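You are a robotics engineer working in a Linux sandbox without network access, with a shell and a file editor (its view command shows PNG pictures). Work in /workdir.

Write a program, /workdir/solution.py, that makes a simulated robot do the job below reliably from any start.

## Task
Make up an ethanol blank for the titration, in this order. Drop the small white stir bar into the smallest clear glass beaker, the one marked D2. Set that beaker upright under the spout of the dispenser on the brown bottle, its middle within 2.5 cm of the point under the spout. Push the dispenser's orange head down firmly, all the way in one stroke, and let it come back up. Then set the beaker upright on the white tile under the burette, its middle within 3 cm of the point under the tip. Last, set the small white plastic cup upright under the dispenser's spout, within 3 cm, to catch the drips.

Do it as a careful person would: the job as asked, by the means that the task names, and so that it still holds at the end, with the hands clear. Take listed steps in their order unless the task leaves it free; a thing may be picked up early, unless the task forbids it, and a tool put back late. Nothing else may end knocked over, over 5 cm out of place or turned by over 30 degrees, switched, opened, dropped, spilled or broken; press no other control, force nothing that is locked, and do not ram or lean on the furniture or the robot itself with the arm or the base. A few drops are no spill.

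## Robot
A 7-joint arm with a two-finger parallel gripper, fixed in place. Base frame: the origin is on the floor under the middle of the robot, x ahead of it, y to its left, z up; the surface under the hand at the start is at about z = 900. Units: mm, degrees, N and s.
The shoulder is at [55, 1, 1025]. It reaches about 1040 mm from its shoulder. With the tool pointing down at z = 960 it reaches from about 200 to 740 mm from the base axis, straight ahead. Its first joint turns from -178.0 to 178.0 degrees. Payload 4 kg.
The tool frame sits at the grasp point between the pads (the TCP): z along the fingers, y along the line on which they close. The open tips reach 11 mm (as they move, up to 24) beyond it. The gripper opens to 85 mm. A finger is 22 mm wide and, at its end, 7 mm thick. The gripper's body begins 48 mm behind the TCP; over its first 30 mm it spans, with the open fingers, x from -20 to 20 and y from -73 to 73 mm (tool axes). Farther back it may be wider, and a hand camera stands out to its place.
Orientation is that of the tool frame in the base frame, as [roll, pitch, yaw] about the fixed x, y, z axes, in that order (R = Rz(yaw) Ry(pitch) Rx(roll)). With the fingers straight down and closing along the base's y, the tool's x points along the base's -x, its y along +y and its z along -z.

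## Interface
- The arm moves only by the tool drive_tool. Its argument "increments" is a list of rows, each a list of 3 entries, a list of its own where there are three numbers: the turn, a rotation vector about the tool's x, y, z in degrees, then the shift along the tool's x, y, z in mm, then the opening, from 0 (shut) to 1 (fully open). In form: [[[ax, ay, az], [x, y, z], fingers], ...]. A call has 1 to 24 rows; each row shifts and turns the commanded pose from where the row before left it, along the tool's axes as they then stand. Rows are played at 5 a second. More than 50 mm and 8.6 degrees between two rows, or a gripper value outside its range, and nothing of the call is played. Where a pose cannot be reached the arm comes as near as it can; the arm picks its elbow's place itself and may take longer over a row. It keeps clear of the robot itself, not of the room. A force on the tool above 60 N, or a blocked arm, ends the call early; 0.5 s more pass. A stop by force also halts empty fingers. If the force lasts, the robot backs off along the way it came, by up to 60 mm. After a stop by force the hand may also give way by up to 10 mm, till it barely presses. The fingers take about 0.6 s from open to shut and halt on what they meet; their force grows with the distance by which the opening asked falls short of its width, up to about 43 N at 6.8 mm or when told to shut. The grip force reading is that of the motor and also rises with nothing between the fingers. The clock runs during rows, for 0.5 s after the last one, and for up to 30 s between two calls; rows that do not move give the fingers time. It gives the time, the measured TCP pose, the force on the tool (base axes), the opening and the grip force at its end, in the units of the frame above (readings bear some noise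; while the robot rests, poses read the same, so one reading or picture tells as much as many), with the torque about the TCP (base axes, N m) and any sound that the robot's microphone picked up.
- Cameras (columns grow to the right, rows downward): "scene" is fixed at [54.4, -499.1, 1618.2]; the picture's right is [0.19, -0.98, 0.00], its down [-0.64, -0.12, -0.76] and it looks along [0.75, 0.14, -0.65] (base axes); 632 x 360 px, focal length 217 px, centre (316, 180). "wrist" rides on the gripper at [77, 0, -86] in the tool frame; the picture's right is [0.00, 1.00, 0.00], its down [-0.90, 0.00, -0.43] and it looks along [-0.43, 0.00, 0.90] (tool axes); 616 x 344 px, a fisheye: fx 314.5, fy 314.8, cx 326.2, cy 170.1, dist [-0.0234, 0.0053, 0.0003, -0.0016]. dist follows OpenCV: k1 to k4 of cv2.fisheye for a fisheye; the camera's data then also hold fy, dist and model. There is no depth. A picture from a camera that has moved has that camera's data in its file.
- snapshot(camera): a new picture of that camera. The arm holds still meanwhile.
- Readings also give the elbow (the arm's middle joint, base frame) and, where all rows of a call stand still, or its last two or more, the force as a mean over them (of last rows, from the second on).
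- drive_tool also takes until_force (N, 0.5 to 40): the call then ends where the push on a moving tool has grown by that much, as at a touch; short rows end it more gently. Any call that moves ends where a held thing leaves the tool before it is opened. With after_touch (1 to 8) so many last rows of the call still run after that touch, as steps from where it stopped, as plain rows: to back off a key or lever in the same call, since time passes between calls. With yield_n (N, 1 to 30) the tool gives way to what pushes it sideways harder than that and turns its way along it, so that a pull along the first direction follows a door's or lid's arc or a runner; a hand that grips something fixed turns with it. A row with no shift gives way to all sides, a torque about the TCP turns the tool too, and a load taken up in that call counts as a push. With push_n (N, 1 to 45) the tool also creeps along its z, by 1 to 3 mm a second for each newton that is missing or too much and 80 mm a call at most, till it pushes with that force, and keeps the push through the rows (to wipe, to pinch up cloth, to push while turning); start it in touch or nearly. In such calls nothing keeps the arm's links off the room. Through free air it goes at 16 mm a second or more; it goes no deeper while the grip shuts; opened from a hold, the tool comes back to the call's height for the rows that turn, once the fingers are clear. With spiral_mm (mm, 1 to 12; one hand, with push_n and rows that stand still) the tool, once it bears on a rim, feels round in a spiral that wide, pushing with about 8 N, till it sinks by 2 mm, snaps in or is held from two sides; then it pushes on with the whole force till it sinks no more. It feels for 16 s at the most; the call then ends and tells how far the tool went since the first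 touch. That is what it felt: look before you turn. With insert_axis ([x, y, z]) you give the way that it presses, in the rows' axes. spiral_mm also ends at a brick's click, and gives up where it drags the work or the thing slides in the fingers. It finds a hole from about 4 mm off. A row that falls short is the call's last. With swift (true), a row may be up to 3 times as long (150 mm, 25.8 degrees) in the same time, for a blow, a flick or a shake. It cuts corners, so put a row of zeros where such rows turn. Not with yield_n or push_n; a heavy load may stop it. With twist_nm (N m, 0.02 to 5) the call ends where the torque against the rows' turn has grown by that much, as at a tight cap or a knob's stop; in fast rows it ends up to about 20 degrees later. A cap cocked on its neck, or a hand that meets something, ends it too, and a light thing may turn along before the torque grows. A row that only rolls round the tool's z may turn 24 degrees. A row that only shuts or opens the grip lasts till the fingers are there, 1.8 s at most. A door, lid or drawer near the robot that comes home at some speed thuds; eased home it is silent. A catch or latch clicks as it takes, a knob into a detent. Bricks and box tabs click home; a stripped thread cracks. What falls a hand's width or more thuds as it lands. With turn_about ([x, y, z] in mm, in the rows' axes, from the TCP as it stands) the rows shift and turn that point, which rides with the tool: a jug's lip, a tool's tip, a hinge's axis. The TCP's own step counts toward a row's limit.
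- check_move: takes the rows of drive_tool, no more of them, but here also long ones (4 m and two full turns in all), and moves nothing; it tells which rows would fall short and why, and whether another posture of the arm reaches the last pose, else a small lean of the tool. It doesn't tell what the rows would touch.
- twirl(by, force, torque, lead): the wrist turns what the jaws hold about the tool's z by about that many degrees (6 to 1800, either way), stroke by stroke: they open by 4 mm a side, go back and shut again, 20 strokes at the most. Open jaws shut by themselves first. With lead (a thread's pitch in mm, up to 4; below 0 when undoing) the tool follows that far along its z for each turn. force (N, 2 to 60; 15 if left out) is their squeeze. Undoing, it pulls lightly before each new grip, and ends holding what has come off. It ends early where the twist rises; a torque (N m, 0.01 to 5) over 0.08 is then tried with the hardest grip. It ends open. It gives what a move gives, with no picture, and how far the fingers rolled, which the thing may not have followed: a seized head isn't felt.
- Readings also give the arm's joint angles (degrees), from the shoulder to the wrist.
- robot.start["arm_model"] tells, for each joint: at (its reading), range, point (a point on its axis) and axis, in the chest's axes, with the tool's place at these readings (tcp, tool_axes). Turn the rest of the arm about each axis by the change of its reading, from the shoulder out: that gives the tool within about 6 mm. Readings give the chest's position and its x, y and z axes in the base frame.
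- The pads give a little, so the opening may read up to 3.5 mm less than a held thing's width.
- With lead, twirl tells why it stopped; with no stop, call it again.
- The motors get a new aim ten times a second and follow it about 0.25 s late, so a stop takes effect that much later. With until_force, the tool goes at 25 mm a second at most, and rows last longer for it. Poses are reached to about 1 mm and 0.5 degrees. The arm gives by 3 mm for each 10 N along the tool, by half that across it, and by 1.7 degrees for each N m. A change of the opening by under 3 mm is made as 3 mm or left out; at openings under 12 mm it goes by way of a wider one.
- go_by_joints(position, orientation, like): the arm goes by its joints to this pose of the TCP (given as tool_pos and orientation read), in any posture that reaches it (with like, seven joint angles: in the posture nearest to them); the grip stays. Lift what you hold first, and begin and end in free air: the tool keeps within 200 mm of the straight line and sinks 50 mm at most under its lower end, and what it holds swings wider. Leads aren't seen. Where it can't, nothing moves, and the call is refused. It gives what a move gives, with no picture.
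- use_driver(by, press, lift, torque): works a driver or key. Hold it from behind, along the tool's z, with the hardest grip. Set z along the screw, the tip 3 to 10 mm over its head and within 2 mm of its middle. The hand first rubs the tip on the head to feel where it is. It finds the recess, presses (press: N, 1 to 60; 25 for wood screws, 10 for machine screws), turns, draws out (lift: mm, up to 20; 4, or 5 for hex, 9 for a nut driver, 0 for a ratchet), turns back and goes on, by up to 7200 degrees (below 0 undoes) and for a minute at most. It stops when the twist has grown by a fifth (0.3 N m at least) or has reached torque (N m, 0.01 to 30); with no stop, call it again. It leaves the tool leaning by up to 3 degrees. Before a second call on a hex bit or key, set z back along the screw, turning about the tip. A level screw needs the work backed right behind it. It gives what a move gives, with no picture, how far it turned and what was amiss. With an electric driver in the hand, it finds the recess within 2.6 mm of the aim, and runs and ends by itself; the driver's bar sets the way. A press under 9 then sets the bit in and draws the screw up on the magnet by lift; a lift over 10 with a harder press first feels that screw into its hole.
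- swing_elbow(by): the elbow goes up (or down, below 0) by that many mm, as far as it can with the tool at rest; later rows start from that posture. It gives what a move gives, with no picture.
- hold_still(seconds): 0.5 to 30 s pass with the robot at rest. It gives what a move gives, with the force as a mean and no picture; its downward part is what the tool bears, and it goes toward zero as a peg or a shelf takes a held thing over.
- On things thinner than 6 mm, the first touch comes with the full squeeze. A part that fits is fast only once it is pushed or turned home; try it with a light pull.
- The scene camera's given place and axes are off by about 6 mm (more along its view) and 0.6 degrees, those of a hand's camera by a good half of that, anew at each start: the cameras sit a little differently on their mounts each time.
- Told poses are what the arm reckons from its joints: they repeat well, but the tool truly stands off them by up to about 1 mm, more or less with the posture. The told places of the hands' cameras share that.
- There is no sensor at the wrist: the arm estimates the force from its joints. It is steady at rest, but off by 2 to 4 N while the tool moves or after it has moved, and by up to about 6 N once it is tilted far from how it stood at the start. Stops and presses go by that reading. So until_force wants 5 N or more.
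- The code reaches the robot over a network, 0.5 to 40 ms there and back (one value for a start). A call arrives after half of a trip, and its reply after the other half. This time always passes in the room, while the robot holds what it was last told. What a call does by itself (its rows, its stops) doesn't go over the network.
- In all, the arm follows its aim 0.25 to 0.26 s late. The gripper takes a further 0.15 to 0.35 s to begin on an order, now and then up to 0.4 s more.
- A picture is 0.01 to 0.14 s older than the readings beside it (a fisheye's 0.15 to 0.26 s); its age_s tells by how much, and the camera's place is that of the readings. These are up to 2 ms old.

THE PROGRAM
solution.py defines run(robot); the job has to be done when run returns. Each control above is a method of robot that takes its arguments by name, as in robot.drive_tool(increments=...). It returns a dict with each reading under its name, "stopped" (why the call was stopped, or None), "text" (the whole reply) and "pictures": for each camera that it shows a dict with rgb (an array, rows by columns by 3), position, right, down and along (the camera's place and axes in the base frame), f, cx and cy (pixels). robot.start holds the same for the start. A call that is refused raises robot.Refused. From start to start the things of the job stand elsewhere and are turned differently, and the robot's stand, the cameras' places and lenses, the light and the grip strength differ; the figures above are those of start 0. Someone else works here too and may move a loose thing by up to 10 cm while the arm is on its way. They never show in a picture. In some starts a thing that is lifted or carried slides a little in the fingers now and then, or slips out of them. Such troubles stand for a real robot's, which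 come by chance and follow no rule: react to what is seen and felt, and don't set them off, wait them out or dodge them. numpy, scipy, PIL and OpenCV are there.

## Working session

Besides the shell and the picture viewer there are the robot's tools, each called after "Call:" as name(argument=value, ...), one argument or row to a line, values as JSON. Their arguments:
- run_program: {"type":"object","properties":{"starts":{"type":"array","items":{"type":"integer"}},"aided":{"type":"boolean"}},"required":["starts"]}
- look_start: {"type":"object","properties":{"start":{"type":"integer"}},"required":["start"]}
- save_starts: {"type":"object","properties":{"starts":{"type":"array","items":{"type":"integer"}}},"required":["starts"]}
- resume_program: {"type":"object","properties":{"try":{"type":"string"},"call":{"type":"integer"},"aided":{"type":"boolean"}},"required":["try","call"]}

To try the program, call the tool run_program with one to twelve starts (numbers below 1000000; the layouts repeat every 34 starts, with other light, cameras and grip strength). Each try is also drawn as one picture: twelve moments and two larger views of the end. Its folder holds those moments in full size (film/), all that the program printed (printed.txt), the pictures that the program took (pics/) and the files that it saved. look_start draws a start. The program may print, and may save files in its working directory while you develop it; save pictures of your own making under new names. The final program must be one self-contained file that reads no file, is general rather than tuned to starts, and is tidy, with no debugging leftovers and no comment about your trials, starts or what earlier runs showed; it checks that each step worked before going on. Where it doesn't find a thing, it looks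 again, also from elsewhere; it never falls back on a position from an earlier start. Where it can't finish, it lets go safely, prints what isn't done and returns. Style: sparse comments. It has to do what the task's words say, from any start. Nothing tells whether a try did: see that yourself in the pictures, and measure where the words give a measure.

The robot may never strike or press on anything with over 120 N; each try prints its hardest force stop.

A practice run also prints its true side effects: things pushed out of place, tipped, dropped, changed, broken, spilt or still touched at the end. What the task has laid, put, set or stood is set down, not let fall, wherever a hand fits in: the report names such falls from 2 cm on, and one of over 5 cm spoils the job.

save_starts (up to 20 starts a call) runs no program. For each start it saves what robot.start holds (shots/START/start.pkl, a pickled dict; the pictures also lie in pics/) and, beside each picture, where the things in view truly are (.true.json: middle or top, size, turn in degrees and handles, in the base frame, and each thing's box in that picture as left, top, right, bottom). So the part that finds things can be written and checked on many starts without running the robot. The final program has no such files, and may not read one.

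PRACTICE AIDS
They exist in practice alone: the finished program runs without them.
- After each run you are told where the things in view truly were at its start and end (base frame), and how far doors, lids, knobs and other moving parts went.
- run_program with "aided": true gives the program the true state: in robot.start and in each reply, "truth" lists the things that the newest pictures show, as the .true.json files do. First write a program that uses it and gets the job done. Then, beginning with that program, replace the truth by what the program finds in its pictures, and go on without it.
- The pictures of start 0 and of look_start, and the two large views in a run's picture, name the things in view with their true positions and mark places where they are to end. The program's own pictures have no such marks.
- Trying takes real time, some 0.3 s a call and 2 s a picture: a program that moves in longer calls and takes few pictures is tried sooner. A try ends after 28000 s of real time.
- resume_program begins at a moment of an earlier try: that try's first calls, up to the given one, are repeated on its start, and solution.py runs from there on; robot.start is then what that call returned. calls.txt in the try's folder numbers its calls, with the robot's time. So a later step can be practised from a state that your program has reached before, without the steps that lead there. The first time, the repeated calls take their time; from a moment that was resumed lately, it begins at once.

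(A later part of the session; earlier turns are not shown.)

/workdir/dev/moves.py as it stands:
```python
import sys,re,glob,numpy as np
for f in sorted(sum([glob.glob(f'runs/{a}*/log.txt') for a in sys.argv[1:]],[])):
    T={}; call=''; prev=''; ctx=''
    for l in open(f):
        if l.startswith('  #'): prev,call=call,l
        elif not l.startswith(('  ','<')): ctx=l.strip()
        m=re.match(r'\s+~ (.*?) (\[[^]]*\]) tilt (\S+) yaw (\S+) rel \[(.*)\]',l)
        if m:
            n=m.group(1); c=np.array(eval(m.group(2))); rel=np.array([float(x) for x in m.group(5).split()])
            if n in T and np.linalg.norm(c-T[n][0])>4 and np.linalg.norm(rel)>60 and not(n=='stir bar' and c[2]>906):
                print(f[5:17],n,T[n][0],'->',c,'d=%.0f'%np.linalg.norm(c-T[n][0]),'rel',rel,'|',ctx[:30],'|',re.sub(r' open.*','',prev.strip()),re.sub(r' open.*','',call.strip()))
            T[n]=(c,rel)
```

Call:
run_program(
  starts=[41,52,53,54,55,56,57,58,59,60],
  aided=true,
)

```text
start 41: the program ran to its end; ended at 298 s after 233 calls; force stops 0; side effects: none; picture: runs/021_start41/film.png
truly, at the start (base frame, mm): stir bar middle [197.0, 473.0, 905.0], turned 1.0 degrees; beaker middle [209.0, 306.0, 936.0], turned 142.0 degrees; dispenser filling spot top [545.0, 320.0, 900.0], turned -90.0 degrees; dispenser piston middle [680.0, 320.0, 1207.0], slid to -0.0 (shut 0.0, open 25.0); burette tile top [570.0, 30.0, 912.0], turned -90.0 degrees; sample cup middle [280.0, 189.0, 923.0], turned 164.0 degrees; burette stopcock middle [543.0, 30.0, 1137.0], turned to -0.0 degrees (shut 0.0, open 90.0); conical flask middle [310.0, 100.0, 970.0], turned -90.0 degrees; spoon spatula middle [310.0, -300.0, 903.0], turned 170.0 degrees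; bottle-top dispenser middle [644.0, 320.0, 1030.0], turned -90.0 degrees
truly, at the end (base frame, mm): stir bar middle [575.0, 22.0, 921.0], turned -160.0 degrees; beaker middle [572.0, 31.0, 948.0], turned -4.0 degrees; dispenser filling spot top [545.0, 320.0, 900.0], turned -90.0 degrees; dispenser piston middle [680.0, 320.0, 1207.0], slid to -0.0 (shut 0.0, open 25.0); burette tile top [570.0, 30.0, 912.0], turned -90.0 degrees; sample cup middle [549.0, 322.0, 923.0], turned -165.0 degrees; bottle-top dispenser middle [644.0, 320.0, 1030.0], turned -90.0 degrees; bottle cap middle [580.0, 520.0, 1021.0], turned -90.0 degrees; media bottle middle [580.0, 520.0, 965.0], turned -90.0 degrees; conical flask middle [310.0, 100.0, 970.0], turned -90.0 degrees; measuring cylinder middle [450.0, 540.0, 1000.0], turned -90.0 degrees; bottle cap middle [730.0, 520.0, 1021.0], turned -90.0 degrees; media bottle middle [730.0, 520.0, 965.0], turned -90.0 degrees; bottle cap middle [560.0, 660.0, 1059.0], turned -90.0 degrees; media bottle middle [560.0, 660.0, 984.0], turned -90.0 degrees; titration top drawer middle [418.0, 490.0, 692.0], slid to 0.0 (shut 0.0, open 380.0)
truly, parts that move: dispenser piston slides from 0 (shut) to 25 (open) mm: -0 at the start, -0 to 25 on the way, -0 at the end; burette stopcock turns from 0 (shut) to 90 (open) degrees: -0 at the start, -0 to -0 on the way, -0 at the end; ultrasonic bath time dial turns from 0 (shut) to 90 (open) degrees: 0 at the start, 0 to 0 on the way, 0 at the end; ultrasonic bath start button slides from 0 (shut) to 3 (open) mm: -0 at the start, -0 to -0 on the way, -0 at the end; titration top drawer slides from 0 (shut) to 380 (open) mm: 0 at the start, 0 to 0 on the way, 0 at the end; titration second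 drawer slides from 0 (shut) to 380 (open) mm: 0 at the start, 0 to 0 on the way, 0 at the end; spray bottle trigger turns from 0 (shut) to 20 (open) degrees: -0 at the start, -0 to -0 on the way, -0 at the end
Done. | pics 61 calls 233 wall 354

start 52: the program ran to its end; ended at 303 s after 239 calls; force stops 0; side effects: none; picture: runs/021_start52/film.png
truly, at the start (base frame, mm): stir bar middle [264.0, -95.0, 905.0], turned 180.0 degrees; beaker middle [498.0, 119.0, 936.0], turned 109.0 degrees; dispenser filling spot top [541.0, -230.0, 900.0], turned -135.0 degrees; dispenser piston middle [636.0, -325.0, 1207.0], slid to -0.0 (shut 0.0, open 25.0); burette tile top [354.0, -453.0, 912.0], turned -135.0 degrees; sample cup middle [359.0, 28.0, 923.0], turned 147.0 degrees; measuring cylinder middle [629.0, -7.0, 1000.0], turned -135.0 degrees; bottle cap middle [707.0, -113.0, 1021.0], turned -135.0 degrees; media bottle middle [707.0, -113.0, 965.0], turned -135.0 degrees; bottle-top dispenser middle [611.0, -300.0, 1030.0], turned -135.0 degrees; bottle cap middle [792.0, 0.0, 1059.0], turned -135.0 degrees; conical flask middle [219.0, -219.0, 970.0], turned -135.0 degrees; burette stopcock middle [335.0, -434.0, 1137.0], turned to -0.0 degrees (shut 0.0, open 90.0); bottle cap middle [813.0, -219.0, 1021.0], turned -135.0 degrees; media bottle middle [792.0, 0.0, 984.0], turned -135.0 degrees; media bottle middle [813.0, -219.0, 965.0], turned -135.0 degrees
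truly, at the end (base frame, mm): stir bar middle [349.0, -460.0, 921.0], turned 152.0 degrees; beaker middle [351.0, -452.0, 948.0], turned 38.0 degrees; dispenser filling spot top [541.0, -230.0, 900.0], turned -135.0 degrees; dispenser piston middle [636.0, -325.0, 1207.0], slid to -0.0 (shut 0.0, open 25.0); burette tile top [354.0, -453.0, 912.0], turned -135.0 degrees; sample cup middle [539.0, -230.0, 923.0], turned 117.0 degrees; bottle-top dispenser middle [611.0, -300.0, 1030.0], turned -135.0 degrees; bottle cap middle [707.0, -113.0, 1021.0], turned -135.0 degrees; measuring cylinder middle [629.0, -7.0, 1000.0], turned -135.0 degrees; media bottle middle [707.0, -113.0, 965.0], turned -135.0 degrees; conical flask middle [219.0, -219.0, 970.0], turned -135.0 degrees; burette stopcock middle [335.0, -434.0, 1137.0], turned to -0.0 degrees (shut 0.0, open 90.0); bottle cap middle [813.0, -219.0, 1021.0], turned -135.0 degrees; media bottle middle [813.0, -219.0, 965.0], turned -135.0 degrees; bottle cap middle [792.0, 0.0, 1059.0], turned -135.0 degrees; media bottle middle [792.0, 0.0, 984.0], turned -135.0 degrees
truly, parts that move: dispenser piston slides from 0 (shut) to 25 (open) mm: -0 at the start, -0 to 25 on the way, -0 at the end; burette stopcock turns from 0 (shut) to 90 (open) degrees: -0 at the start, -0 to -0 on the way, -0 at the end; fume hood light switch turns from 0 (shut) to 90 (open) degrees: -0 at the start, -0 to -0 on the way, -0 at the end; fume hood fan switch turns from 0 (shut) to 90 (open) degrees: -0 at the start, -0 to -0 on the way, -0 at the end; titration top drawer slides from 0 (shut) to 380 (open) mm: 0 at the start, 0 to 0 on the way, 0 at the end; titration second drawer slides from 0 (shut) to 380 (open) mm: 0 at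 the start, 0 to 0 on the way, 0 at the end; spray bottle trigger turns from 0 (shut) to 20 (open) degrees: -0 at the start, -0 to -0 on the way, -0 at the end
Done. | pics 61 calls 239 wall 363

start 53: the program ran to its end; ended at 307 s after 244 calls; force stops 0; side effects: none; picture: runs/021_start53/film.png
truly, at the start (base frame, mm): stir bar middle [618.0, 105.0, 905.0], turned 43.0 degrees; beaker middle [496.0, 69.0, 936.0], turned -165.0 degrees; dispenser filling spot top [612.0, -230.0, 900.0], turned -135.0 degrees; dispenser piston middle [707.0, -325.0, 1207.0], slid to -0.0 (shut 0.0, open 25.0); burette tile top [424.0, -453.0, 912.0], turned -135.0 degrees; sample cup middle [362.0, -11.0, 923.0], turned -107.0 degrees; measuring cylinder middle [700.0, -7.0, 1000.0], turned -135.0 degrees; conical flask middle [290.0, -219.0, 970.0], turned -135.0 degrees; bottle cap middle [778.0, -113.0, 1021.0], turned -135.0 degrees; media bottle middle [778.0, -113.0, 965.0], turned -135.0 degrees; bottle-top dispenser middle [682.0, -300.0, 1030.0], turned -135.0 degrees; burette stopcock middle [405.0, -434.0, 1137.0], turned to -0.0 degrees (shut 0.0, open 90.0); bottle cap middle [863.0, 0.0, 1059.0], turned -135.0 degrees; media bottle middle [863.0, 0.0, 984.0], turned -135.0 degrees; bottle cap middle [884.0, -219.0, 1021.0], turned -135.0 degrees
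truly, at the end (base frame, mm): stir bar middle [422.0, -462.0, 921.0], turned -22.0 degrees; beaker middle [425.0, -455.0, 948.0], turned 132.0 degrees; dispenser filling spot top [612.0, -230.0, 900.0], turned -135.0 degrees; dispenser piston middle [707.0, -325.0, 1207.0], slid to -0.0 (shut 0.0, open 25.0); burette tile top [424.0, -453.0, 912.0], turned -135.0 degrees; sample cup middle [615.0, -232.0, 923.0], turned -112.0 degrees; bottle-top dispenser middle [682.0, -300.0, 1030.0], turned -135.0 degrees; bottle cap middle [778.0, -113.0, 1021.0], turned -135.0 degrees; media bottle middle [778.0, -113.0, 965.0], turned -135.0 degrees; measuring cylinder middle [700.0, -7.0, 1000.0], turned -135.0 degrees; conical flask middle [290.0, -219.0, 970.0], turned -135.0 degrees; burette stopcock middle [405.0, -434.0, 1137.0], turned to -0.0 degrees (shut 0.0, open 90.0); bottle cap middle [884.0, -219.0, 1021.0], turned -135.0 degrees; media bottle middle [884.0, -219.0, 965.0], turned -135.0 degrees; bottle cap middle [863.0, 0.0, 1059.0], turned -135.0 degrees; media bottle middle [863.0, 0.0, 984.0], turned -135.0 degrees
truly, parts that move: dispenser piston slides from 0 (shut) to 25 (open) mm: -0 at the start, -0 to 25 on the way, -0 at the end; burette stopcock turns from 0 (shut) to 90 (open) degrees: -0 at the start, -0 to -0 on the way, -0 at the end; fume hood light switch turns from 0 (shut) to 90 (open) degrees: -0 at the start, -0 to -0 on the way, -0 at the end; fume hood fan switch turns from 0 (shut) to 90 (open) degrees: -0 at the start, -0 to -0 on the way, -0 at the end; titration top drawer slides from 0 (shut) to 380 (open) mm: 0 at the start, 0 to 0 on the way, 0 at the end; titration second drawer slides from 0 (shut) to 380 (open) mm: 0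 at the start, 0 to 0 on the way, 0 at the end; spray bottle trigger turns from 0 (shut) to 20 (open) degrees: -0 at the start, -0 to -0 on the way, -0 at the end
Done. | pics 63 calls 244 wall 371

start 54: the program ran to its end; ended at 367 s after 282 calls; force stops 0; side effects: none; picture: runs/021_start54/film.png
truly, at the start (base frame, mm): stir bar middle [579.0, 77.0, 905.0], turned -20.0 degrees; beaker middle [356.0, 35.0, 936.0], turned 171.0 degrees; dispenser filling spot top [541.0, -230.0, 900.0], turned -135.0 degrees; dispenser piston middle [636.0, -325.0, 1207.0], slid to -0.0 (shut 0.0, open 25.0); burette tile top [354.0, -453.0, 912.0], turned -135.0 degrees; sample cup middle [402.0, -48.0, 923.0], turned 25.0 degrees; measuring cylinder middle [629.0, -7.0, 1000.0], turned -135.0 degrees; bottle cap middle [707.0, -113.0, 1021.0], turned -135.0 degrees; bottle cap middle [792.0, 0.0, 1059.0], turned -135.0 degrees; media bottle middle [707.0, -113.0, 965.0], turned -135.0 degrees; media bottle middle [792.0, 0.0, 984.0], turned -135.0 degrees
truly, at the end (base frame, mm): stir bar middle [363.0, -454.0, 921.0], turned -93.0 degrees; beaker middle [354.0, -453.0, 948.0], turned 113.0 degrees; dispenser filling spot top [541.0, -230.0, 900.0], turned -135.0 degrees; dispenser piston middle [636.0, -325.0, 1207.0], slid to -0.0 (shut 0.0, open 25.0); burette tile top [354.0, -453.0, 912.0], turned -135.0 degrees; sample cup middle [544.0, -230.0, 923.0], turned 15.0 degrees; bottle-top dispenser middle [611.0, -300.0, 1030.0], turned -135.0 degrees; bottle cap middle [707.0, -113.0, 1021.0], turned -135.0 degrees; measuring cylinder middle [629.0, -7.0, 1000.0], turned -135.0 degrees; media bottle middle [707.0, -113.0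, 965.0], turned -135.0 degrees; conical flask middle [219.0, -219.0, 970.0], turned -135.0 degrees; burette stopcock middle [335.0, -434.0, 1137.0], turned to -0.0 degrees (shut 0.0, open 90.0); bottle cap middle [813.0, -219.0, 1021.0], turned -135.0 degrees; media bottle middle [813.0, -219.0, 965.0], turned -135.0 degrees; bottle cap middle [792.0, 0.0, 1059.0], turned -135.0 degrees; media bottle middle [792.0, 0.0, 984.0], turned -135.0 degrees
truly, parts that move: dispenser piston slides from 0 (shut) to 25 (open) mm: -0 at the start, -0 to 25 on the way, -0 at the end; burette stopcock turns from 0 (shut) to 90 (open) degrees: -0 at the start, -0 to -0 on the way, -0 at the end; fume hood light switch turns from 0 (shut) to 90 (open) degrees: -0 at the start, -0 to -0 on the way, -0 at the end; fume hood fan switch turns from 0 (shut) to 90 (open) degrees: -0 at the start, -0 to -0 on the way, -0 at the end; titration top drawer slides from 0 (shut) to 380 (open) mm: 0 at the start, 0 to 0 on the way, 0 at the end; spray bottle trigger turns from 0 (shut) to 20 (open) degrees: -0 at the start, -0 to -0 on the way, -0 at the end; titration second drawer slides from 0 (shut) to 380 (open) mm: 0 at the start, 0 to 0 on the way, 0 at the end
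Done. | pics 67 calls 281 wall 405

start 55: the program ran to its end; ended at 297 s after 241 calls; force stops 0; side effects: none; picture: runs/021_start55/film.png
truly, at the start (base frame, mm): stir bar middle [369.0, 327.0, 905.0], turned -20.0 degrees; beaker middle [259.0, 219.0, 936.0], turned -64.0 degrees; dispenser filling spot top [545.0, 220.0, 900.0], turned -90.0 degrees; dispenser piston middle [680.0, 220.0, 1207.0], slid to -0.0 (shut 0.0, open 25.0); burette tile top [570.0, -70.0, 912.0], turned -90.0 degrees; sample cup middle [215.0, 40.0, 923.0], turned 55.0 degrees; burette stopcock middle [543.0, -70.0, 1137.0], turned to -0.0 degrees (shut 0.0, open 90.0); conical flask middle [310.0, 0.0, 970.0], turned -90.0 degrees; bottle-top dispenser middle [644.0, 220.0, 1030.0], turned -90.0 degrees; spoon spatula middle [310.0, -400.0, 903.0], turned 170.0 degrees
truly, at the end (base frame, mm): stir bar middle [576.0, -64.0, 921.0], turned -45.0 degrees; beaker middle [570.0, -70.0, 948.0], turned -85.0 degrees; dispenser filling spot top [545.0, 220.0, 900.0], turned -90.0 degrees; dispenser piston middle [680.0, 220.0, 1207.0], slid to -0.0 (shut 0.0, open 25.0); burette tile top [570.0, -70.0, 912.0], turned -90.0 degrees; sample cup middle [545.0, 222.0, 923.0], turned 83.0 degrees; bottle-top dispenser middle [644.0, 220.0, 1030.0], turned -90.0 degrees; bottle cap middle [580.0, 420.0, 1021.0], turned -90.0 degrees; measuring cylinder middle [450.0, 440.0, 1000.0], turned -90.0 degrees; media bottle middle [580.0, 420.0, 965.0], turned -90.0 degrees; conical flask middle [310.0, 0.0, 970.0], turned -90.0 degrees; burette stopcock middle [543.0, -70.0, 1137.0], turned to -0.0 degrees (shut 0.0, open 90.0); bottle cap middle [730.0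, 420.0, 1021.0], turned -90.0 degrees; media bottle middle [730.0, 420.0, 965.0], turned -90.0 degrees; media bottle middle [560.0, 560.0, 984.0], turned -90.0 degrees; bottle cap middle [730.0, 530.0, 1021.0], turned -90.0 degrees
truly, parts that move: dispenser piston slides from 0 (shut) to 25 (open) mm: -0 at the start, -0 to 25 on the way, -0 at the end; burette stopcock turns from 0 (shut) to 90 (open) degrees: -0 at the start, -0 to -0 on the way, -0 at the end; titration top drawer slides from 0 (shut) to 380 (open) mm: 0 at the start, 0 to 0 on the way, 0 at the end; spray bottle trigger turns from 0 (shut) to 20 (open) degrees: -0 at the start, -0 to -0 on the way, -0 at the end
Done. | pics 63 calls 241 wall 333

start 56: the program ran to its end; ended at 289 s after 234 calls; force stops 0; side effects: none; picture: runs/021_start56/film.png
truly, at the start (base frame, mm): stir bar middle [339.0, 208.0, 905.0], turned 166.0 degrees; beaker middle [251.0, 279.0, 936.0], turned 152.0 degrees; dispenser filling spot top [545.0, 220.0, 900.0], turned -90.0 degrees; dispenser piston middle [680.0, 220.0, 1207.0], slid to -0.0 (shut 0.0, open 25.0); burette tile top [570.0, -70.0, 912.0], turned -90.0 degrees; sample cup middle [237.0, 134.0, 923.0], turned -159.0 degrees; burette stopcock middle [543.0, -70.0, 1137.0], turned to -0.0 degrees (shut 0.0, open 90.0); conical flask middle [310.0, 0.0, 970.0], turned -90.0 degrees; bottle-top dispenser middle [644.0, 220.0, 1030.0], turned -90.0 degrees; spoon spatula middle [310.0, -400.0, 903.0], turned 170.0 degrees
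truly, at the end (base frame, mm): stir bar middle [576.0, -72.0, 921.0], turned -102.0 degrees; beaker middle [570.0, -71.0, 948.0], turned 32.0 degrees; dispenser filling spot top [545.0, 220.0, 900.0], turned -90.0 degrees; dispenser piston middle [680.0, 220.0, 1207.0], slid to -0.0 (shut 0.0, open 25.0); burette tile top [570.0, -70.0, 912.0], turned -90.0 degrees; sample cup middle [548.0, 221.0, 923.0], turned -139.0 degrees; bottle-top dispenser middle [644.0, 220.0, 1030.0], turned -90.0 degrees; bottle cap middle [580.0, 420.0, 1021.0], turned -90.0 degrees; measuring cylinder middle [450.0, 440.0, 1000.0], turned -90.0 degrees; media bottle middle [580.0, 420.0, 965.0], turned -90.0 degrees; conical flask middle [310.0, 0.0, 970.0], turned -90.0 degrees; burette stopcock middle [543.0, -70.0, 1137.0], turned to -0.0 degrees (shut 0.0, open 90.0); bottle cap middle [730.0, 420.0, 1021.0], turned -90.0 degrees; media bottle middle [730.0, 420.0, 965.0], turned -90.0 degrees; bottle cap middle [560.0, 560.0, 1059.0], turned -90.0 degrees; media bottle middle [560.0, 560.0, 984.0], turned -90.0 degrees
truly, parts that move: dispenser piston slides from 0 (shut) to 25 (open) mm: -0 at the start, -0 to 25 on the way, -0 at the end; burette stopcock turns from 0 (shut) to 90 (open) degrees: -0 at the start, -0 to -0 on the way, -0 at the end; titration top drawer slides from 0 (shut) to 380 (open) mm: 0 at the start, 0 to 0 on the way, 0 at the end; titration second drawer slides from 0 (shut) to 380 (open) mm: 0 at the start, 0 to 0 on the way, 0 at the end; spray bottle trigger turns from 0 (shut) to 20 (open) degrees: -0 at the start, -0 to -0 on the way, -0 at the end
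Done. | pics 62 calls 234 wall 350

start 57: the program ran to its end; ended at 287 s after 227 calls; force stops 0; side effects: none; picture: runs/021_start57/film.png
truly, at the start (base frame, mm): stir bar middle [367.0, 561.0, 905.0], turned 6.0 degrees; beaker middle [248.0, 252.0, 936.0], turned -146.0 degrees; dispenser filling spot top [545.0, 220.0, 900.0], turned -90.0 degrees; dispenser piston middle [680.0, 220.0, 1207.0], slid to -0.0 (shut 0.0, open 25.0); burette tile top [570.0, -70.0, 912.0], turned -90.0 degrees; sample cup middle [330.0, 102.0, 923.0], turned 134.0 degrees; burette stopcock middle [543.0, -70.0, 1137.0], turned to -0.0 degrees (shut 0.0, open 90.0); conical flask middle [310.0, 0.0, 970.0], turned -90.0 degrees; bottle-top dispenser middle [644.0, 220.0, 1030.0], turned -90.0 degrees
truly, at the end (base frame, mm): stir bar middle [564.0, -77.0, 921.0], turned -23.0 degrees; beaker middle [568.0, -67.0, 948.0], turned -175.0 degrees; dispenser filling spot top [545.0, 220.0, 900.0], turned -90.0 degrees; dispenser piston middle [680.0, 220.0, 1207.0], slid to -0.0 (shut 0.0, open 25.0); burette tile top [570.0, -70.0, 912.0], turned -90.0 degrees; sample cup middle [546.0, 217.0, 923.0], turned -175.0 degrees; bottle-top dispenser middle [644.0, 220.0, 1030.0], turned -90.0 degrees; bottle cap middle [580.0, 420.0, 1021.0], turned -90.0 degrees; measuring cylinder middle [450.0, 440.0, 1000.0], turned -90.0 degrees; media bottle middle [580.0, 420.0, 965.0], turned -90.0 degrees; conical flask middle [310.0, 0.0, 970.0], turned -90.0 degrees; burette stopcock middle [543.0, -70.0, 1137.0], turned to -0.0 degrees (shut 0.0, open 90.0); bottle cap middle [730.0, 420.0, 1021.0], turned -90.0 degrees; media bottle middle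 [730.0, 420.0, 965.0], turned -90.0 degrees; bottle cap middle [560.0, 560.0, 1059.0], turned -90.0 degrees; media bottle middle [560.0, 560.0, 984.0], turned -90.0 degrees
truly, parts that move: dispenser piston slides from 0 (shut) to 25 (open) mm: -0 at the start, -0 to 25 on the way, -0 at the end; burette stopcock turns from 0 (shut) to 90 (open) degrees: -0 at the start, -0 to -0 on the way, -0 at the end; titration top drawer slides from 0 (shut) to 380 (open) mm: 0 at the start, 0 to 0 on the way, 0 at the end; spray bottle trigger turns from 0 (shut) to 20 (open) degrees: -0 at the start, -0 to -0 on the way, -0 at the end
Done. | pics 59 calls 227 wall 336

start 58: the program ran to its end; ended at 282 s after 228 calls; force stops 0; side effects: none; picture: runs/021_start58/film.png
truly, at the start (base frame, mm): stir bar middle [344.0, 138.0, 905.0], turned 130.0 degrees; beaker middle [343.0, 249.0, 936.0], turned 172.0 degrees; dispenser filling spot top [545.0, 170.0, 900.0], turned -90.0 degrees; dispenser piston middle [680.0, 170.0, 1207.0], slid to -0.0 (shut 0.0, open 25.0); burette tile top [570.0, -120.0, 912.0], turned -90.0 degrees; sample cup middle [267.0, 156.0, 923.0], turned 121.0 degrees; burette stopcock middle [543.0, -120.0, 1137.0], turned to -0.0 degrees (shut 0.0, open 90.0); conical flask middle [310.0, -50.0, 970.0], turned -90.0 degrees; bottle-top dispenser middle [644.0, 170.0, 1030.0], turned -90.0 degrees; spray bottle middle [760.0, -310.0, 1035.0], turned -180.0 degrees; spray bottle trigger middle [797.0, -310.0, 1125.0], turned to -0.0 degrees (shut 0.0, open 20.0)
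truly, at the end (base frame, mm): stir bar middle [575.0, -113.0, 921.0], turned 133.0 degrees; beaker middle [570.0, -117.0, 948.0], turned 154.0 degrees; dispenser filling spot top [545.0, 170.0, 900.0], turned -90.0 degrees; dispenser piston middle [680.0, 170.0, 1207.0], slid to -0.0 (shut 0.0, open 25.0); burette tile top [570.0, -120.0, 912.0], turned -90.0 degrees; sample cup middle [549.0, 169.0, 923.0], turned 142.0 degrees; bottle-top dispenser middle [644.0, 170.0, 1030.0], turned -90.0 degrees; bottle cap middle [580.0, 370.0, 1021.0], turned -90.0 degrees; measuring cylinder middle [450.0, 390.0, 1000.0], turned -90.0 degrees; media bottle middle [580.0, 370.0, 965.0], turned -90.0 degrees; conical flask middle [310.0, -50.0, 970.0], turned -90.0 degrees; burette stopcock middle [543.0, -120.0, 1137.0], turned to -0.0 degrees (shut 0.0, open 90.0); bottle cap middle [730.0, 370.0, 1021.0], turned -90.0 degrees; media bottle middle [730.0, 370.0, 965.0], turned -90.0 degrees; bottle cap middle [560.0, 510.0, 1059.0], turned -90.0 degrees; media bottle middle [560.0, 510.0, 984.0], turned -90.0 degrees
truly, parts that move: dispenser piston slides from 0 (shut) to 25 (open) mm: -0 at the start, -0 to 25 on the way, -0 at the end; burette stopcock turns from 0 (shut) to 90 (open) degrees: -0 at the start, -0 to -0 on the way, -0 at the end; spray bottle trigger turns from 0 (shut) to 20 (open) degrees: -0 at the start, -0 to -0 on the way, -0 at the end; titration second drawer slides from 0 (shut) to 380 (open) mm: 0 at the start, 0 to 0 on the way, 0 at the end; titration top drawer slides from 0 (shut) to 380 (open) mm: 0 at the start, 0 to 0 on the way, 0 at the end
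Done. | pics 59 calls 228 wall 335

start 59: the program ran to its end; ended at 291 s after 231 calls; force stops 0; side effects: none; picture: runs/021_start59/film.png
truly, at the start (base frame, mm): stir bar middle [605.0, 163.0, 905.0], turned -10.0 degrees; beaker middle [401.0, -186.0, 936.0], turned -92.0 degrees; dispenser filling spot top [541.0, -301.0, 900.0], turned -135.0 degrees; dispenser piston middle [636.0, -396.0, 1207.0], slid to -0.0 (shut 0.0, open 25.0); burette tile top [354.0, -523.0, 912.0], turned -135.0 degrees; sample cup middle [387.0, 8.0, 923.0], turned -88.0 degrees; measuring cylinder middle [629.0, -78.0, 1000.0], turned -135.0 degrees; conical flask middle [219.0, -290.0, 970.0], turned -135.0 degrees; bottle cap middle [707.0, -184.0, 1021.0], turned -135.0 degrees; media bottle middle [707.0, -184.0, 965.0], turned -135.0 degrees; bottle cap middle [792.0, -71.0, 1059.0], turned -135.0 degrees
truly, at the end (base frame, mm): stir bar middle [362.0, -520.0, 921.0], turned -66.0 degrees; beaker middle [354.0, -523.0, 948.0], turned -94.0 degrees; dispenser filling spot top [541.0, -301.0, 900.0], turned -135.0 degrees; dispenser piston middle [636.0, -396.0, 1207.0], slid to -0.0 (shut 0.0, open 25.0); burette tile top [354.0, -523.0, 912.0], turned -135.0 degrees; sample cup middle [543.0, -299.0, 923.0], turned -117.0 degrees; bottle-top dispenser middle [611.0, -371.0, 1030.0], turned -135.0 degrees; bottle cap middle [707.0, -184.0, 1021.0], turned -135.0 degrees; measuring cylinder middle [629.0, -78.0, 1000.0], turned -135.0 degrees; media bottle middle [707.0, -184.0, 965.0], turned -135.0 degrees; conical flask middle [219.0, -290.0, 970.0], turned -135.0 degrees; burette stopcock middle [335.0, -504.0, 1137.0],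 turned to -0.0 degrees (shut 0.0, open 90.0); bottle cap middle [813.0, -290.0, 1021.0], turned -135.0 degrees; media bottle middle [813.0, -290.0, 965.0], turned -135.0 degrees; bottle cap middle [792.0, -71.0, 1059.0], turned -135.0 degrees; media bottle middle [792.0, -71.0, 984.0], turned -135.0 degrees
truly, parts that move: dispenser piston slides from 0 (shut) to 25 (open) mm: -0 at the start, -0 to 25 on the way, -0 at the end; burette stopcock turns from 0 (shut) to 90 (open) degrees: -0 at the start, -0 to -0 on the way, -0 at the end; fume hood light switch turns from 0 (shut) to 90 (open) degrees: -0 at the start, -0 to -0 on the way, -0 at the end; fume hood fan switch turns from 0 (shut) to 90 (open) degrees: -0 at the start, -0 to -0 on the way, -0 at the end; titration top drawer slides from 0 (shut) to 380 (open) mm: 0 at the start, 0 to 0 on the way, 0 at the end; spray bottle trigger turns from 0 (shut) to 20 (open) degrees: -0 at the start, -0 to -0 on the way, -0 at the end; titration second drawer slides from 0 (shut) to 380 (open) mm: 0 at the start, 0 to 0 on the way, 0 at the end
Done. | pics 59 calls 231 wall 341

start 60: the program ran to its end; ended at 418 s after 356 calls; force stops 0; side effects: sample cup tipped; picture: runs/021_start60/film.png
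truly, at the start (base frame, mm): stir bar middle [418.0, 183.0, 905.0], turned 73.0 degrees; beaker middle [347.0, 376.0, 936.0], turned -34.0 degrees; dispenser filling spot top [595.0, 170.0, 900.0], turned -90.0 degrees; dispenser piston middle [730.0, 170.0, 1207.0], slid to -0.0 (shut 0.0, open 25.0); burette tile top [620.0, -120.0, 912.0], turned -90.0 degrees; sample cup middle [294.0, 131.0, 923.0], turned 114.0 degrees; conical flask middle [360.0, -50.0, 970.0], turned -90.0 degrees; burette stopcock middle [593.0, -120.0, 1137.0], turned to -0.0 degrees (shut 0.0, open 90.0); bottle-top dispenser middle [694.0, 170.0, 1030.0], turned -90.0 degrees
truly, at the end (base frame, mm): stir bar middle [621.0, -120.0, 933.0], turned -78.0 degrees; beaker middle [622.0, -118.0, 948.0], turned -96.0 degrees; dispenser filling spot top [595.0, 170.0, 900.0], turned -90.0 degrees; dispenser piston middle [730.0, 170.0, 1207.0], slid to -0.0 (shut 0.0, open 25.0); burette tile top [620.0, -120.0, 912.0], turned -90.0 degrees; sample cup middle [393.0, 192.0, 923.0], turned 74.0 degrees; measuring cylinder middle [500.0, 390.0, 1000.0], turned -90.0 degrees; bottle cap middle [630.0, 370.0, 1021.0], turned -90.0 degrees; bottle cap middle [610.0, 510.0, 1059.0], turned -90.0 degrees
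truly, parts that move: dispenser piston slides from 0 (shut) to 25 (open) mm: -0 at the start, -0 to 25 on the way, -0 at the end; burette stopcock turns from 0 (shut) to 90 (open) degrees: -0 at the start, -0 to -0 on the way, -0 at the end; titration top drawer slides from 0 (shut) to 380 (open) mm: 0 at the start, 0 to 0 on the way, 0 at the end; titration second drawer slides from 0 (shut) to 380 (open) mm: 0 at the start, 0 to 0 on the way, 0 at the end; spray bottle trigger turns from 0 (shut) to 20 (open) degrees: -0 at the start, -0 to -0 on the way, -0 at the end
Stopped: the cup is not to be found standing upright. Not done: set the cup under the spout; see that both still stand in place. | pics 99 calls 356 wall 526
```

```bash
cd /workdir && python dev/sum.py 021 && python dev/moves.py 021 | cut -c1-130 | head -20
```

```text
021_start41 Done. | pics 60 q1 -31 100 q3 -36 59 sw 1
021_start52 Done. | pics 60 q1 -55 173 q3 -40 140 sw 4
      #142 unfold
021_start53 Done. | pics 62 q1 -60 70 q3 -39 90 sw 2
      p50 not stayed
021_start54 Done. | pics 66 q1 -49 173 q3 -30 158 sw 8
      #98 unfold
      #114 unfold
      #192 p45 slid = slid   (27, 0) 
021_start55 Done. | pics 62 q1 -31 81 q3 -52 40 sw 1
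021_start56 Done. | pics 61 q1 -31 68 q3 -36 41 sw 1
021_start57 Done. | pics 58 q1 -30 95 q3 -29 42 sw 1
021_start58 Done. | pics 58 q1 -31 81 q3 -40 41 sw 1
021_start59 Done. | pics 58 q1 -49 56 q3 -27 61 sw 2
021_start60 Stopped: the cup is not to be found standing upright. Not done: set the cup under the spou | pics 98 q1 -30 117 q3 -22 67 sw 6
      #215 stopped in row 4: the held thing left the tool; the commande
      #225 survey -10
      #290 survey -5
021_start53/ sample cup [362. -11. 923.] -> [413. -65. 923.] d=74 rel [  80. -107.  -68.] | > transfer cup [614.4, -234.9, | #195 
021_start60/ sample cup [413. 149. 948.] -> [393. 191. 923.] d=53 rel [-64.  34. -32.] | > > carry arr | #212 drive_tool t=262.8 [
```

```bash
cd /workdir && ls && wc -l src/* && cat src/a_core.py
```

```text
build.sh
dev
pics
runs
shots
solution.py
src
start0
  303 src/a_core.py
  420 src/b_vis.py
  459 src/c_job.py
 1182 total
"""Makes up an ethanol blank: stir bar into the beaker, one stroke of ethanol, beaker to the tile, cup to the spout."""
import copy
from itertools import combinations, product

import cv2
import numpy as np
from scipy import ndimage
from scipy.spatial.transform import Rotation

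BENCH, TILE = 900.0, 12.0
UP = np.array([0.0, 0.0, 1.0])
SHOULDER = np.array([60.0, 0.0, 1025.0])
UPPER_ARM, FOREARM, HAND = 421.0, 314.0, 310.0
HOME = np.array([340.0, 0.0, 1200.0, 180.0, 0.0])
FULL = 85.0


class Failed(Exception):
    pass


def heading(degrees):
    a = np.radians(degrees)
    return np.stack([np.cos(a), np.sin(a), np.zeros_like(a)], -1)


def bearing(p, origin=SHOULDER):
    return np.degrees(np.arctan2(p[..., 1] - origin[1], p[..., 0] - origin[0]))


def unit(v):
    return v / (np.linalg.norm(v, axis=-1, keepdims=True) + 1e-9)


def dot(a, b):
    return (a * b).sum(-1)


def apart(a, b):
    return np.linalg.norm(np.asarray(a)[..., :2] - np.asarray(b)[..., :2], axis=-1)


def first(option):
    return option[0]


def lattice(*ranges):
    return np.stack(np.meshgrid(*ranges, indexing="ij"), -1).reshape(-1, len(ranges))


def spread(span, step):
    return step * np.arange(-(span // step), span // step + 1)


# ---------------------------------------------------------------- hand and clearance
# A pose is (x, y, z, swing, lean). The fingers close on a level line and lean away from the
# camera by `lean`, towards the compass direction `swing`, counted from the arm's outward line.

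def axes(pose):
    ahead = heading(bearing(pose) + pose[..., 3])
    lean = np.radians(pose[..., 4])[..., None]
    z = ahead * np.sin(lean) - UP * np.cos(lean)
    x = -ahead * np.cos(lean) - UP * np.sin(lean)
    return np.stack([x, np.cross(z, x), z], -1)


def facing(point, direction, lean):
    point = np.asarray(point, float)
    return np.array([*point, (direction - bearing(point)) % 360, lean])


def shifted(pose, shift):
    return facing(pose[:3] + shift, bearing(pose) + pose[3], pose[4])


def backed(pose, distance):
    return shifted(pose, -distance * axes(pose)[:, 2])


def tip_reach(opening):
    return np.interp(opening, [25, 51, 64, 85], [24, 20.5, 17, 11])


def hand_spheres(opening):
    half, tip = opening / 2, tip_reach(opening)
    knee, knuckle = np.array([half + 22, tip - 51]), np.array([60 + opening / 14, -69 - opening / 4])
    outline = [(half + 6, tip - back, 4) for back in (7, 20, 34)]
    outline += [(*(knee + (knuckle - knee) * s), 8) for s in np.linspace(0, 1, 5)]
    fingers = [(sx * x, sy * y, z, 7) for y, z, x in outline for sx in (-1, 1) for sy in (-1, 1)]
    body = [(0, -20, -74, 25), (0, 20, -74, 25), (0, 0, -120, 41), (0, 0, -155, 41), (0, 0, -195, 42),
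            (0, 0, -235, 45), (0, 0, -275, 50), (0, 0, -HAND, 62)]
    box = [(-44, y, z, 14) for y in (-7, 7) for z in (-97, -115)]
    cameras = [(81, 0, -103, 21), (55, 0, -115, 12), (56, -29, -158, 22), (56, 29, -158, 22)]
    return np.array(fingers + body + box + cameras, float)


def arm_margins(pose, frame):
    """Room left to the limits of the elbow-up arm (about mm), and points on its forearm."""
    x, z = frame[..., 0], frame[..., 2]
    reach = pose[..., :3] - HAND * z - SHOULDER
    span = np.linalg.norm(reach, axis=-1)
    side = unit(np.cross(UP, reach))
    cosine = np.clip((UPPER_ARM ** 2 + span ** 2 - FOREARM ** 2) / (2 * UPPER_ARM * span), -1, 1)[..., None]
    elbow = UPPER_ARM * (unit(reach) * cosine + np.cross(unit(reach), side) * np.sqrt(1 - cosine ** 2))
    fore = unit(reach - elbow)
    hinge = unit(np.cross(fore, z))
    bend = np.degrees(np.arccos(np.clip(dot(fore, z), -1, 1)))
    twist = np.degrees(np.arccos(np.clip(dot(hinge, side), -1, 1)))
    roll = np.degrees(np.arccos(np.clip(dot(np.cross(z, hinge), x), -1, 1)))
    outward = dot(reach, heading(bearing(pose)))
    margins = [span - 235, 745 - span, 3 * (119 - bend), 2.5 * (bend - 5), 1.5 * (172 - twist),
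               1.5 * (172 - roll), np.linalg.norm(reach[..., :2], axis=-1) - 40, outward + 90]
    forearm = [SHOULDER + reach - back * fore for back in (80, 180, FOREARM)]
    return np.stack(margins, -1), np.stack(forearm, -2)


def crowding(margins):
    return ((np.maximum(40 - margins, 0) / 15) ** 2 + np.maximum(10 - margins, 0) * 3).sum(-1)


def column_gaps(centres, radii, columns):
    """Least gap between the spheres and upright cylinders (x, y, radius, bottom, top)."""
    gaps = []
    for x, y, radius, bottom, top in np.array(columns, np.float32):
        out = np.sqrt((centres[..., 0] - x) ** 2 + (centres[..., 1] - y) ** 2) - radius
        over = np.maximum(bottom - centres[..., 2], centres[..., 2] - top)
        outside = np.sqrt(np.maximum(out, 0) ** 2 + np.maximum(over, 0) ** 2)
        gaps.append((outside + np.minimum(np.maximum(out, over), 0) - radii).min(-1))
    return np.min(gaps, 0)


class Room:
    """What the arm has to keep clear of."""
    BODY = [(*SHOULDER[:2], 55, 700, 1090), (-60, 165, 40, 700, 1500), (-60, 165, 100, 1480, 1700)]
    OWN = 10  # so many margins, the first, concern the robot alone

    def __init__(self):
        self.solids = {}
        self.ground = None

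    def margins(self, pose, spheres, skip=None, laden=False):
        frame = axes(pose)
        limits, forearm = arm_margins(pose, frame)
        centres = pose[..., None, :3] + np.swapaxes(frame @ spheres[:, :3].T, -1, -2)
        centres = np.concatenate([centres, forearm], -2).astype(np.float32)
        radii = np.concatenate([spheres[:, 3], [52] * 3]).astype(np.float32)
        gaps = [column_gaps(centres[..., :-1, :], radii[:-1], self.BODY),
                column_gaps(centres[..., -1:, :], radii[-1:], self.BODY) + 60]
        gaps += [column_gaps(centres, radii, columns) for name, columns in self.solids.items() if name != skip]
        gaps.append((self.ground.gap(centres) - radii).min(-1) if self.ground else np.full_like(gaps[0], 99))
        if laden:
            gaps.append(self.ground.inset(pose) + 20)
        return np.concatenate([limits, np.stack(gaps, -1)], -1)

    def judge(self, poses, spheres, skip=None):
        """How cramped these poses are, and their least gap to the things in the room."""
        margins = self.margins(np.array(poses), spheres, skip).min(0)
        return crowding(margins), margins[self.OWN:].min()

    def route(self, start, goal, spheres, skip=None, laden=False, level=False):
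        """A short, roomy path of poses, and how much nearer than is safe it comes to anything."""
        rng = np.random.default_rng(0)
        weight = np.array([1, 1, 1, 2.0, 3.0])
        scatter = np.array([90, 90, 0, 50, 0] if level else [90, 90, 80, 40, 15], float)
        ends = self.margins(np.array([start, goal]), spheres, skip, laden).min(0)

        def paths(vias, steps):
            knots = np.concatenate([np.broadcast_to(start, (len(vias), 1, 5)), vias,
                                    np.broadcast_to(goal, (len(vias), 1, 5))], 1)
            knots[..., 2] = np.maximum(knots[..., 2], min(start[2], goal[2]))
            knots[..., 3] = np.clip(knots[..., 3], 0, 360)
            s = np.linspace(0, 1, steps, endpoint=False)[:, None]
            legs = knots[:, :-1, None] * (1 - s) + knots[:, 1:, None] * s
            return np.concatenate([legs.reshape(len(vias), -1, 5), knots[:, -1:]], 1)

        def costs(path):
            lengths = np.linalg.norm(np.diff(path, axis=1) * weight, axis=-1)
            rate = 1 + crowding(self.margins((path[:, 1:] + path[:, :-1]) / 2, spheres, skip, laden))
            return (lengths * rate).sum(1) + (lengths ** 2).sum(1) / 60

        def lack(path, wanted):
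            return np.maximum(np.minimum(wanted, ends - 3) - self.margins(path, spheres, skip, laden).min(0), 0)

        straight = start + (goal - start) * np.array([[0.25], [0.5], [0.75]])
        best = paths(straight[None], 30)[0]
        for boldness, wanted in ((1.0, 35), (1.5, 15), (2.0, 15), (1.2, 8), (2.5, 8)):
            if not lack(best, wanted).any():
                break
            mean, sway, elite = straight, np.tile(scatter * boldness, (3, 1)), straight[None]
            for _ in range(14):
                noise = rng.normal(size=(90, 3, 5)) * 0.75 + rng.normal(size=(90, 1, 5)) * 0.65
                vias = np.concatenate([elite, mean + sway * noise])
                elite = vias[np.argsort(costs(paths(vias, 8)))[:10]]
                mean, sway = elite.mean(0), 0.7 * elite.std(0) + 0.3 * sway
            best = min(paths(elite[:1], 30)[0], best, key=lambda path: round(lack(path, 15).sum()))
        return best, lack(best, 2)[self.OWN:].max()


# ---------------------------------------------------------------- arm

class Arm:
    def __init__(self, robot):
        self.robot = robot
        self.state = robot.start
        self.opening = FULL

    @property
    def position(self):
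        return np.array(self.state["tool_pos"], float)

    @property
    def frame(self):
        return Rotation.from_euler("xyz", self.state["orientation"], degrees=True).as_matrix()

    @property
    def pose(self):
        _, y, z = self.frame.T
        ahead = np.cross(y, UP)
        return facing(self.position, bearing(ahead, (0, 0)), np.degrees(np.arctan2(z @ ahead, -z[2])))

    @property
    def width(self):
        return self.state["opening"]

    @property
    def upward_force(self):
        return self.state["contact_force"][2]

    @property
    def wound(self):
        base, _, upper_arm = self.state["joint angles"][:3]
        return abs(base) > 135 or abs(upper_arm) > 100

    def unfold(self):
        """Bring the arm into the elbow-up posture that all planning assumes."""
        for home in HOME[:3] + [(0, 0, 0), (40, 0, 30), (-20, -60, 0), (20, 60, 50)]:
            count = int(np.linalg.norm(home - self.position) / 30) + 1
            self.play(np.linspace(self.position, home, count + 1)[1:], [self.frame] * count)
            self.state = self.robot.swing_elbow(by=300)
            try:
                self.state = self.robot.go_by_joints(position=home.tolist(), orientation=[180, 0, 0],
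                                                     like=[0, -3, 0, 82, 0, 102, 0])
                return
            except self.robot.Refused:
                continue
        raise Failed("the arm does not get into its working posture")

    def play(self, points, frames, **options):
        """One call, with a row for each waypoint; returns why it was stopped, if it was."""
        point, frame, rows = self.position, self.frame, []
        for next_point, next_frame in zip(points, frames):
            turn = Rotation.from_matrix(frame.T @ next_frame).as_rotvec(degrees=True)
            turn *= min(1, 8.5 / (np.linalg.norm(turn) + 1e-9))
            shift = frame.T @ (next_point - point)
            shift *= min(1, 49 / (np.linalg.norm(shift) + 1e-9))
            rows.append([turn.tolist(), shift.tolist(), self.opening / FULL])
            point, frame = point + frame @ shift, frame @ Rotation.from_rotvec(turn, degrees=True).as_matrix()
        self.state = self.robot.drive_tool(increments=rows, **options)
        return self.state["stopped"]

    def follow(self, path, step, rows=10, watch=None, **options):
        """Follow the poses, some rows at a time; returns what kept it from the end, if anything."""
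        frames = axes(path)
        turns = np.degrees(Rotation.from_matrix(np.swapaxes(frames[:-1], 1, 2) @ frames[1:]).magnitude())
        shifts = np.linalg.norm(np.diff(path[:, :3], axis=0), axis=1)
        effort = np.cumsum(np.append(0, np.maximum(shifts / step, turns / min(7.5, 2 + step / 5)) + 1e-6))
        marks = np.linspace(0, effort[-1], int(np.ceil(effort[-1])) + 1)[1:]
        poses = np.column_stack([np.interp(marks, effort, column) for column in path.T])
        for leg in np.array_split(poses, -(-len(poses) // rows)):
            for retry in (False, True):
                stopped = self.play(leg[:, :3], axes(leg), **options)
                if stopped:
                    return stopped
                turn = np.degrees(Rotation.from_matrix(self.frame.T @ axes(leg[-1])).magnitude())
                short = np.linalg.norm(self.position - leg[-1, :3]) > 7 or turn > 5
                elbow = arm_margins(self.pose, self.frame)[1][-1]
                if short or self.state["elbow"][2] < elbow[2] - 25:
                    self.state = self.robot.swing_elbow(by=300)
                if not short:
                    break
                if retry:
                    return "out of reach"
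                leg = leg[np.argmin(np.linalg.norm(leg - self.pose, axis=1)):]
            trouble = watch and watch()
            if trouble:
                return trouble
        return None

    def shift(self, step, count):
        """Equal rows in one call, however far the hand lags behind them."""
        return self.play(self.position + np.outer(np.arange(1, count + 1), step), [self.frame] * count)

    def line(self, goal, step=20, **options):
        return self.follow(np.linspace(self.pose, goal, 30), step, **options)

    def grip(self, opening):
        self.opening = float(opening)
        self.state = self.robot.drive_tool(increments=[[[0, 0, 0], [0, 0, 0], self.opening / FULL]])
        return self.width

    def picture(self):
        self.state = self.robot.hold_still(seconds=0.5)
        return self.robot.snapshot(camera="wrist")["pictures"]["wrist"]
```

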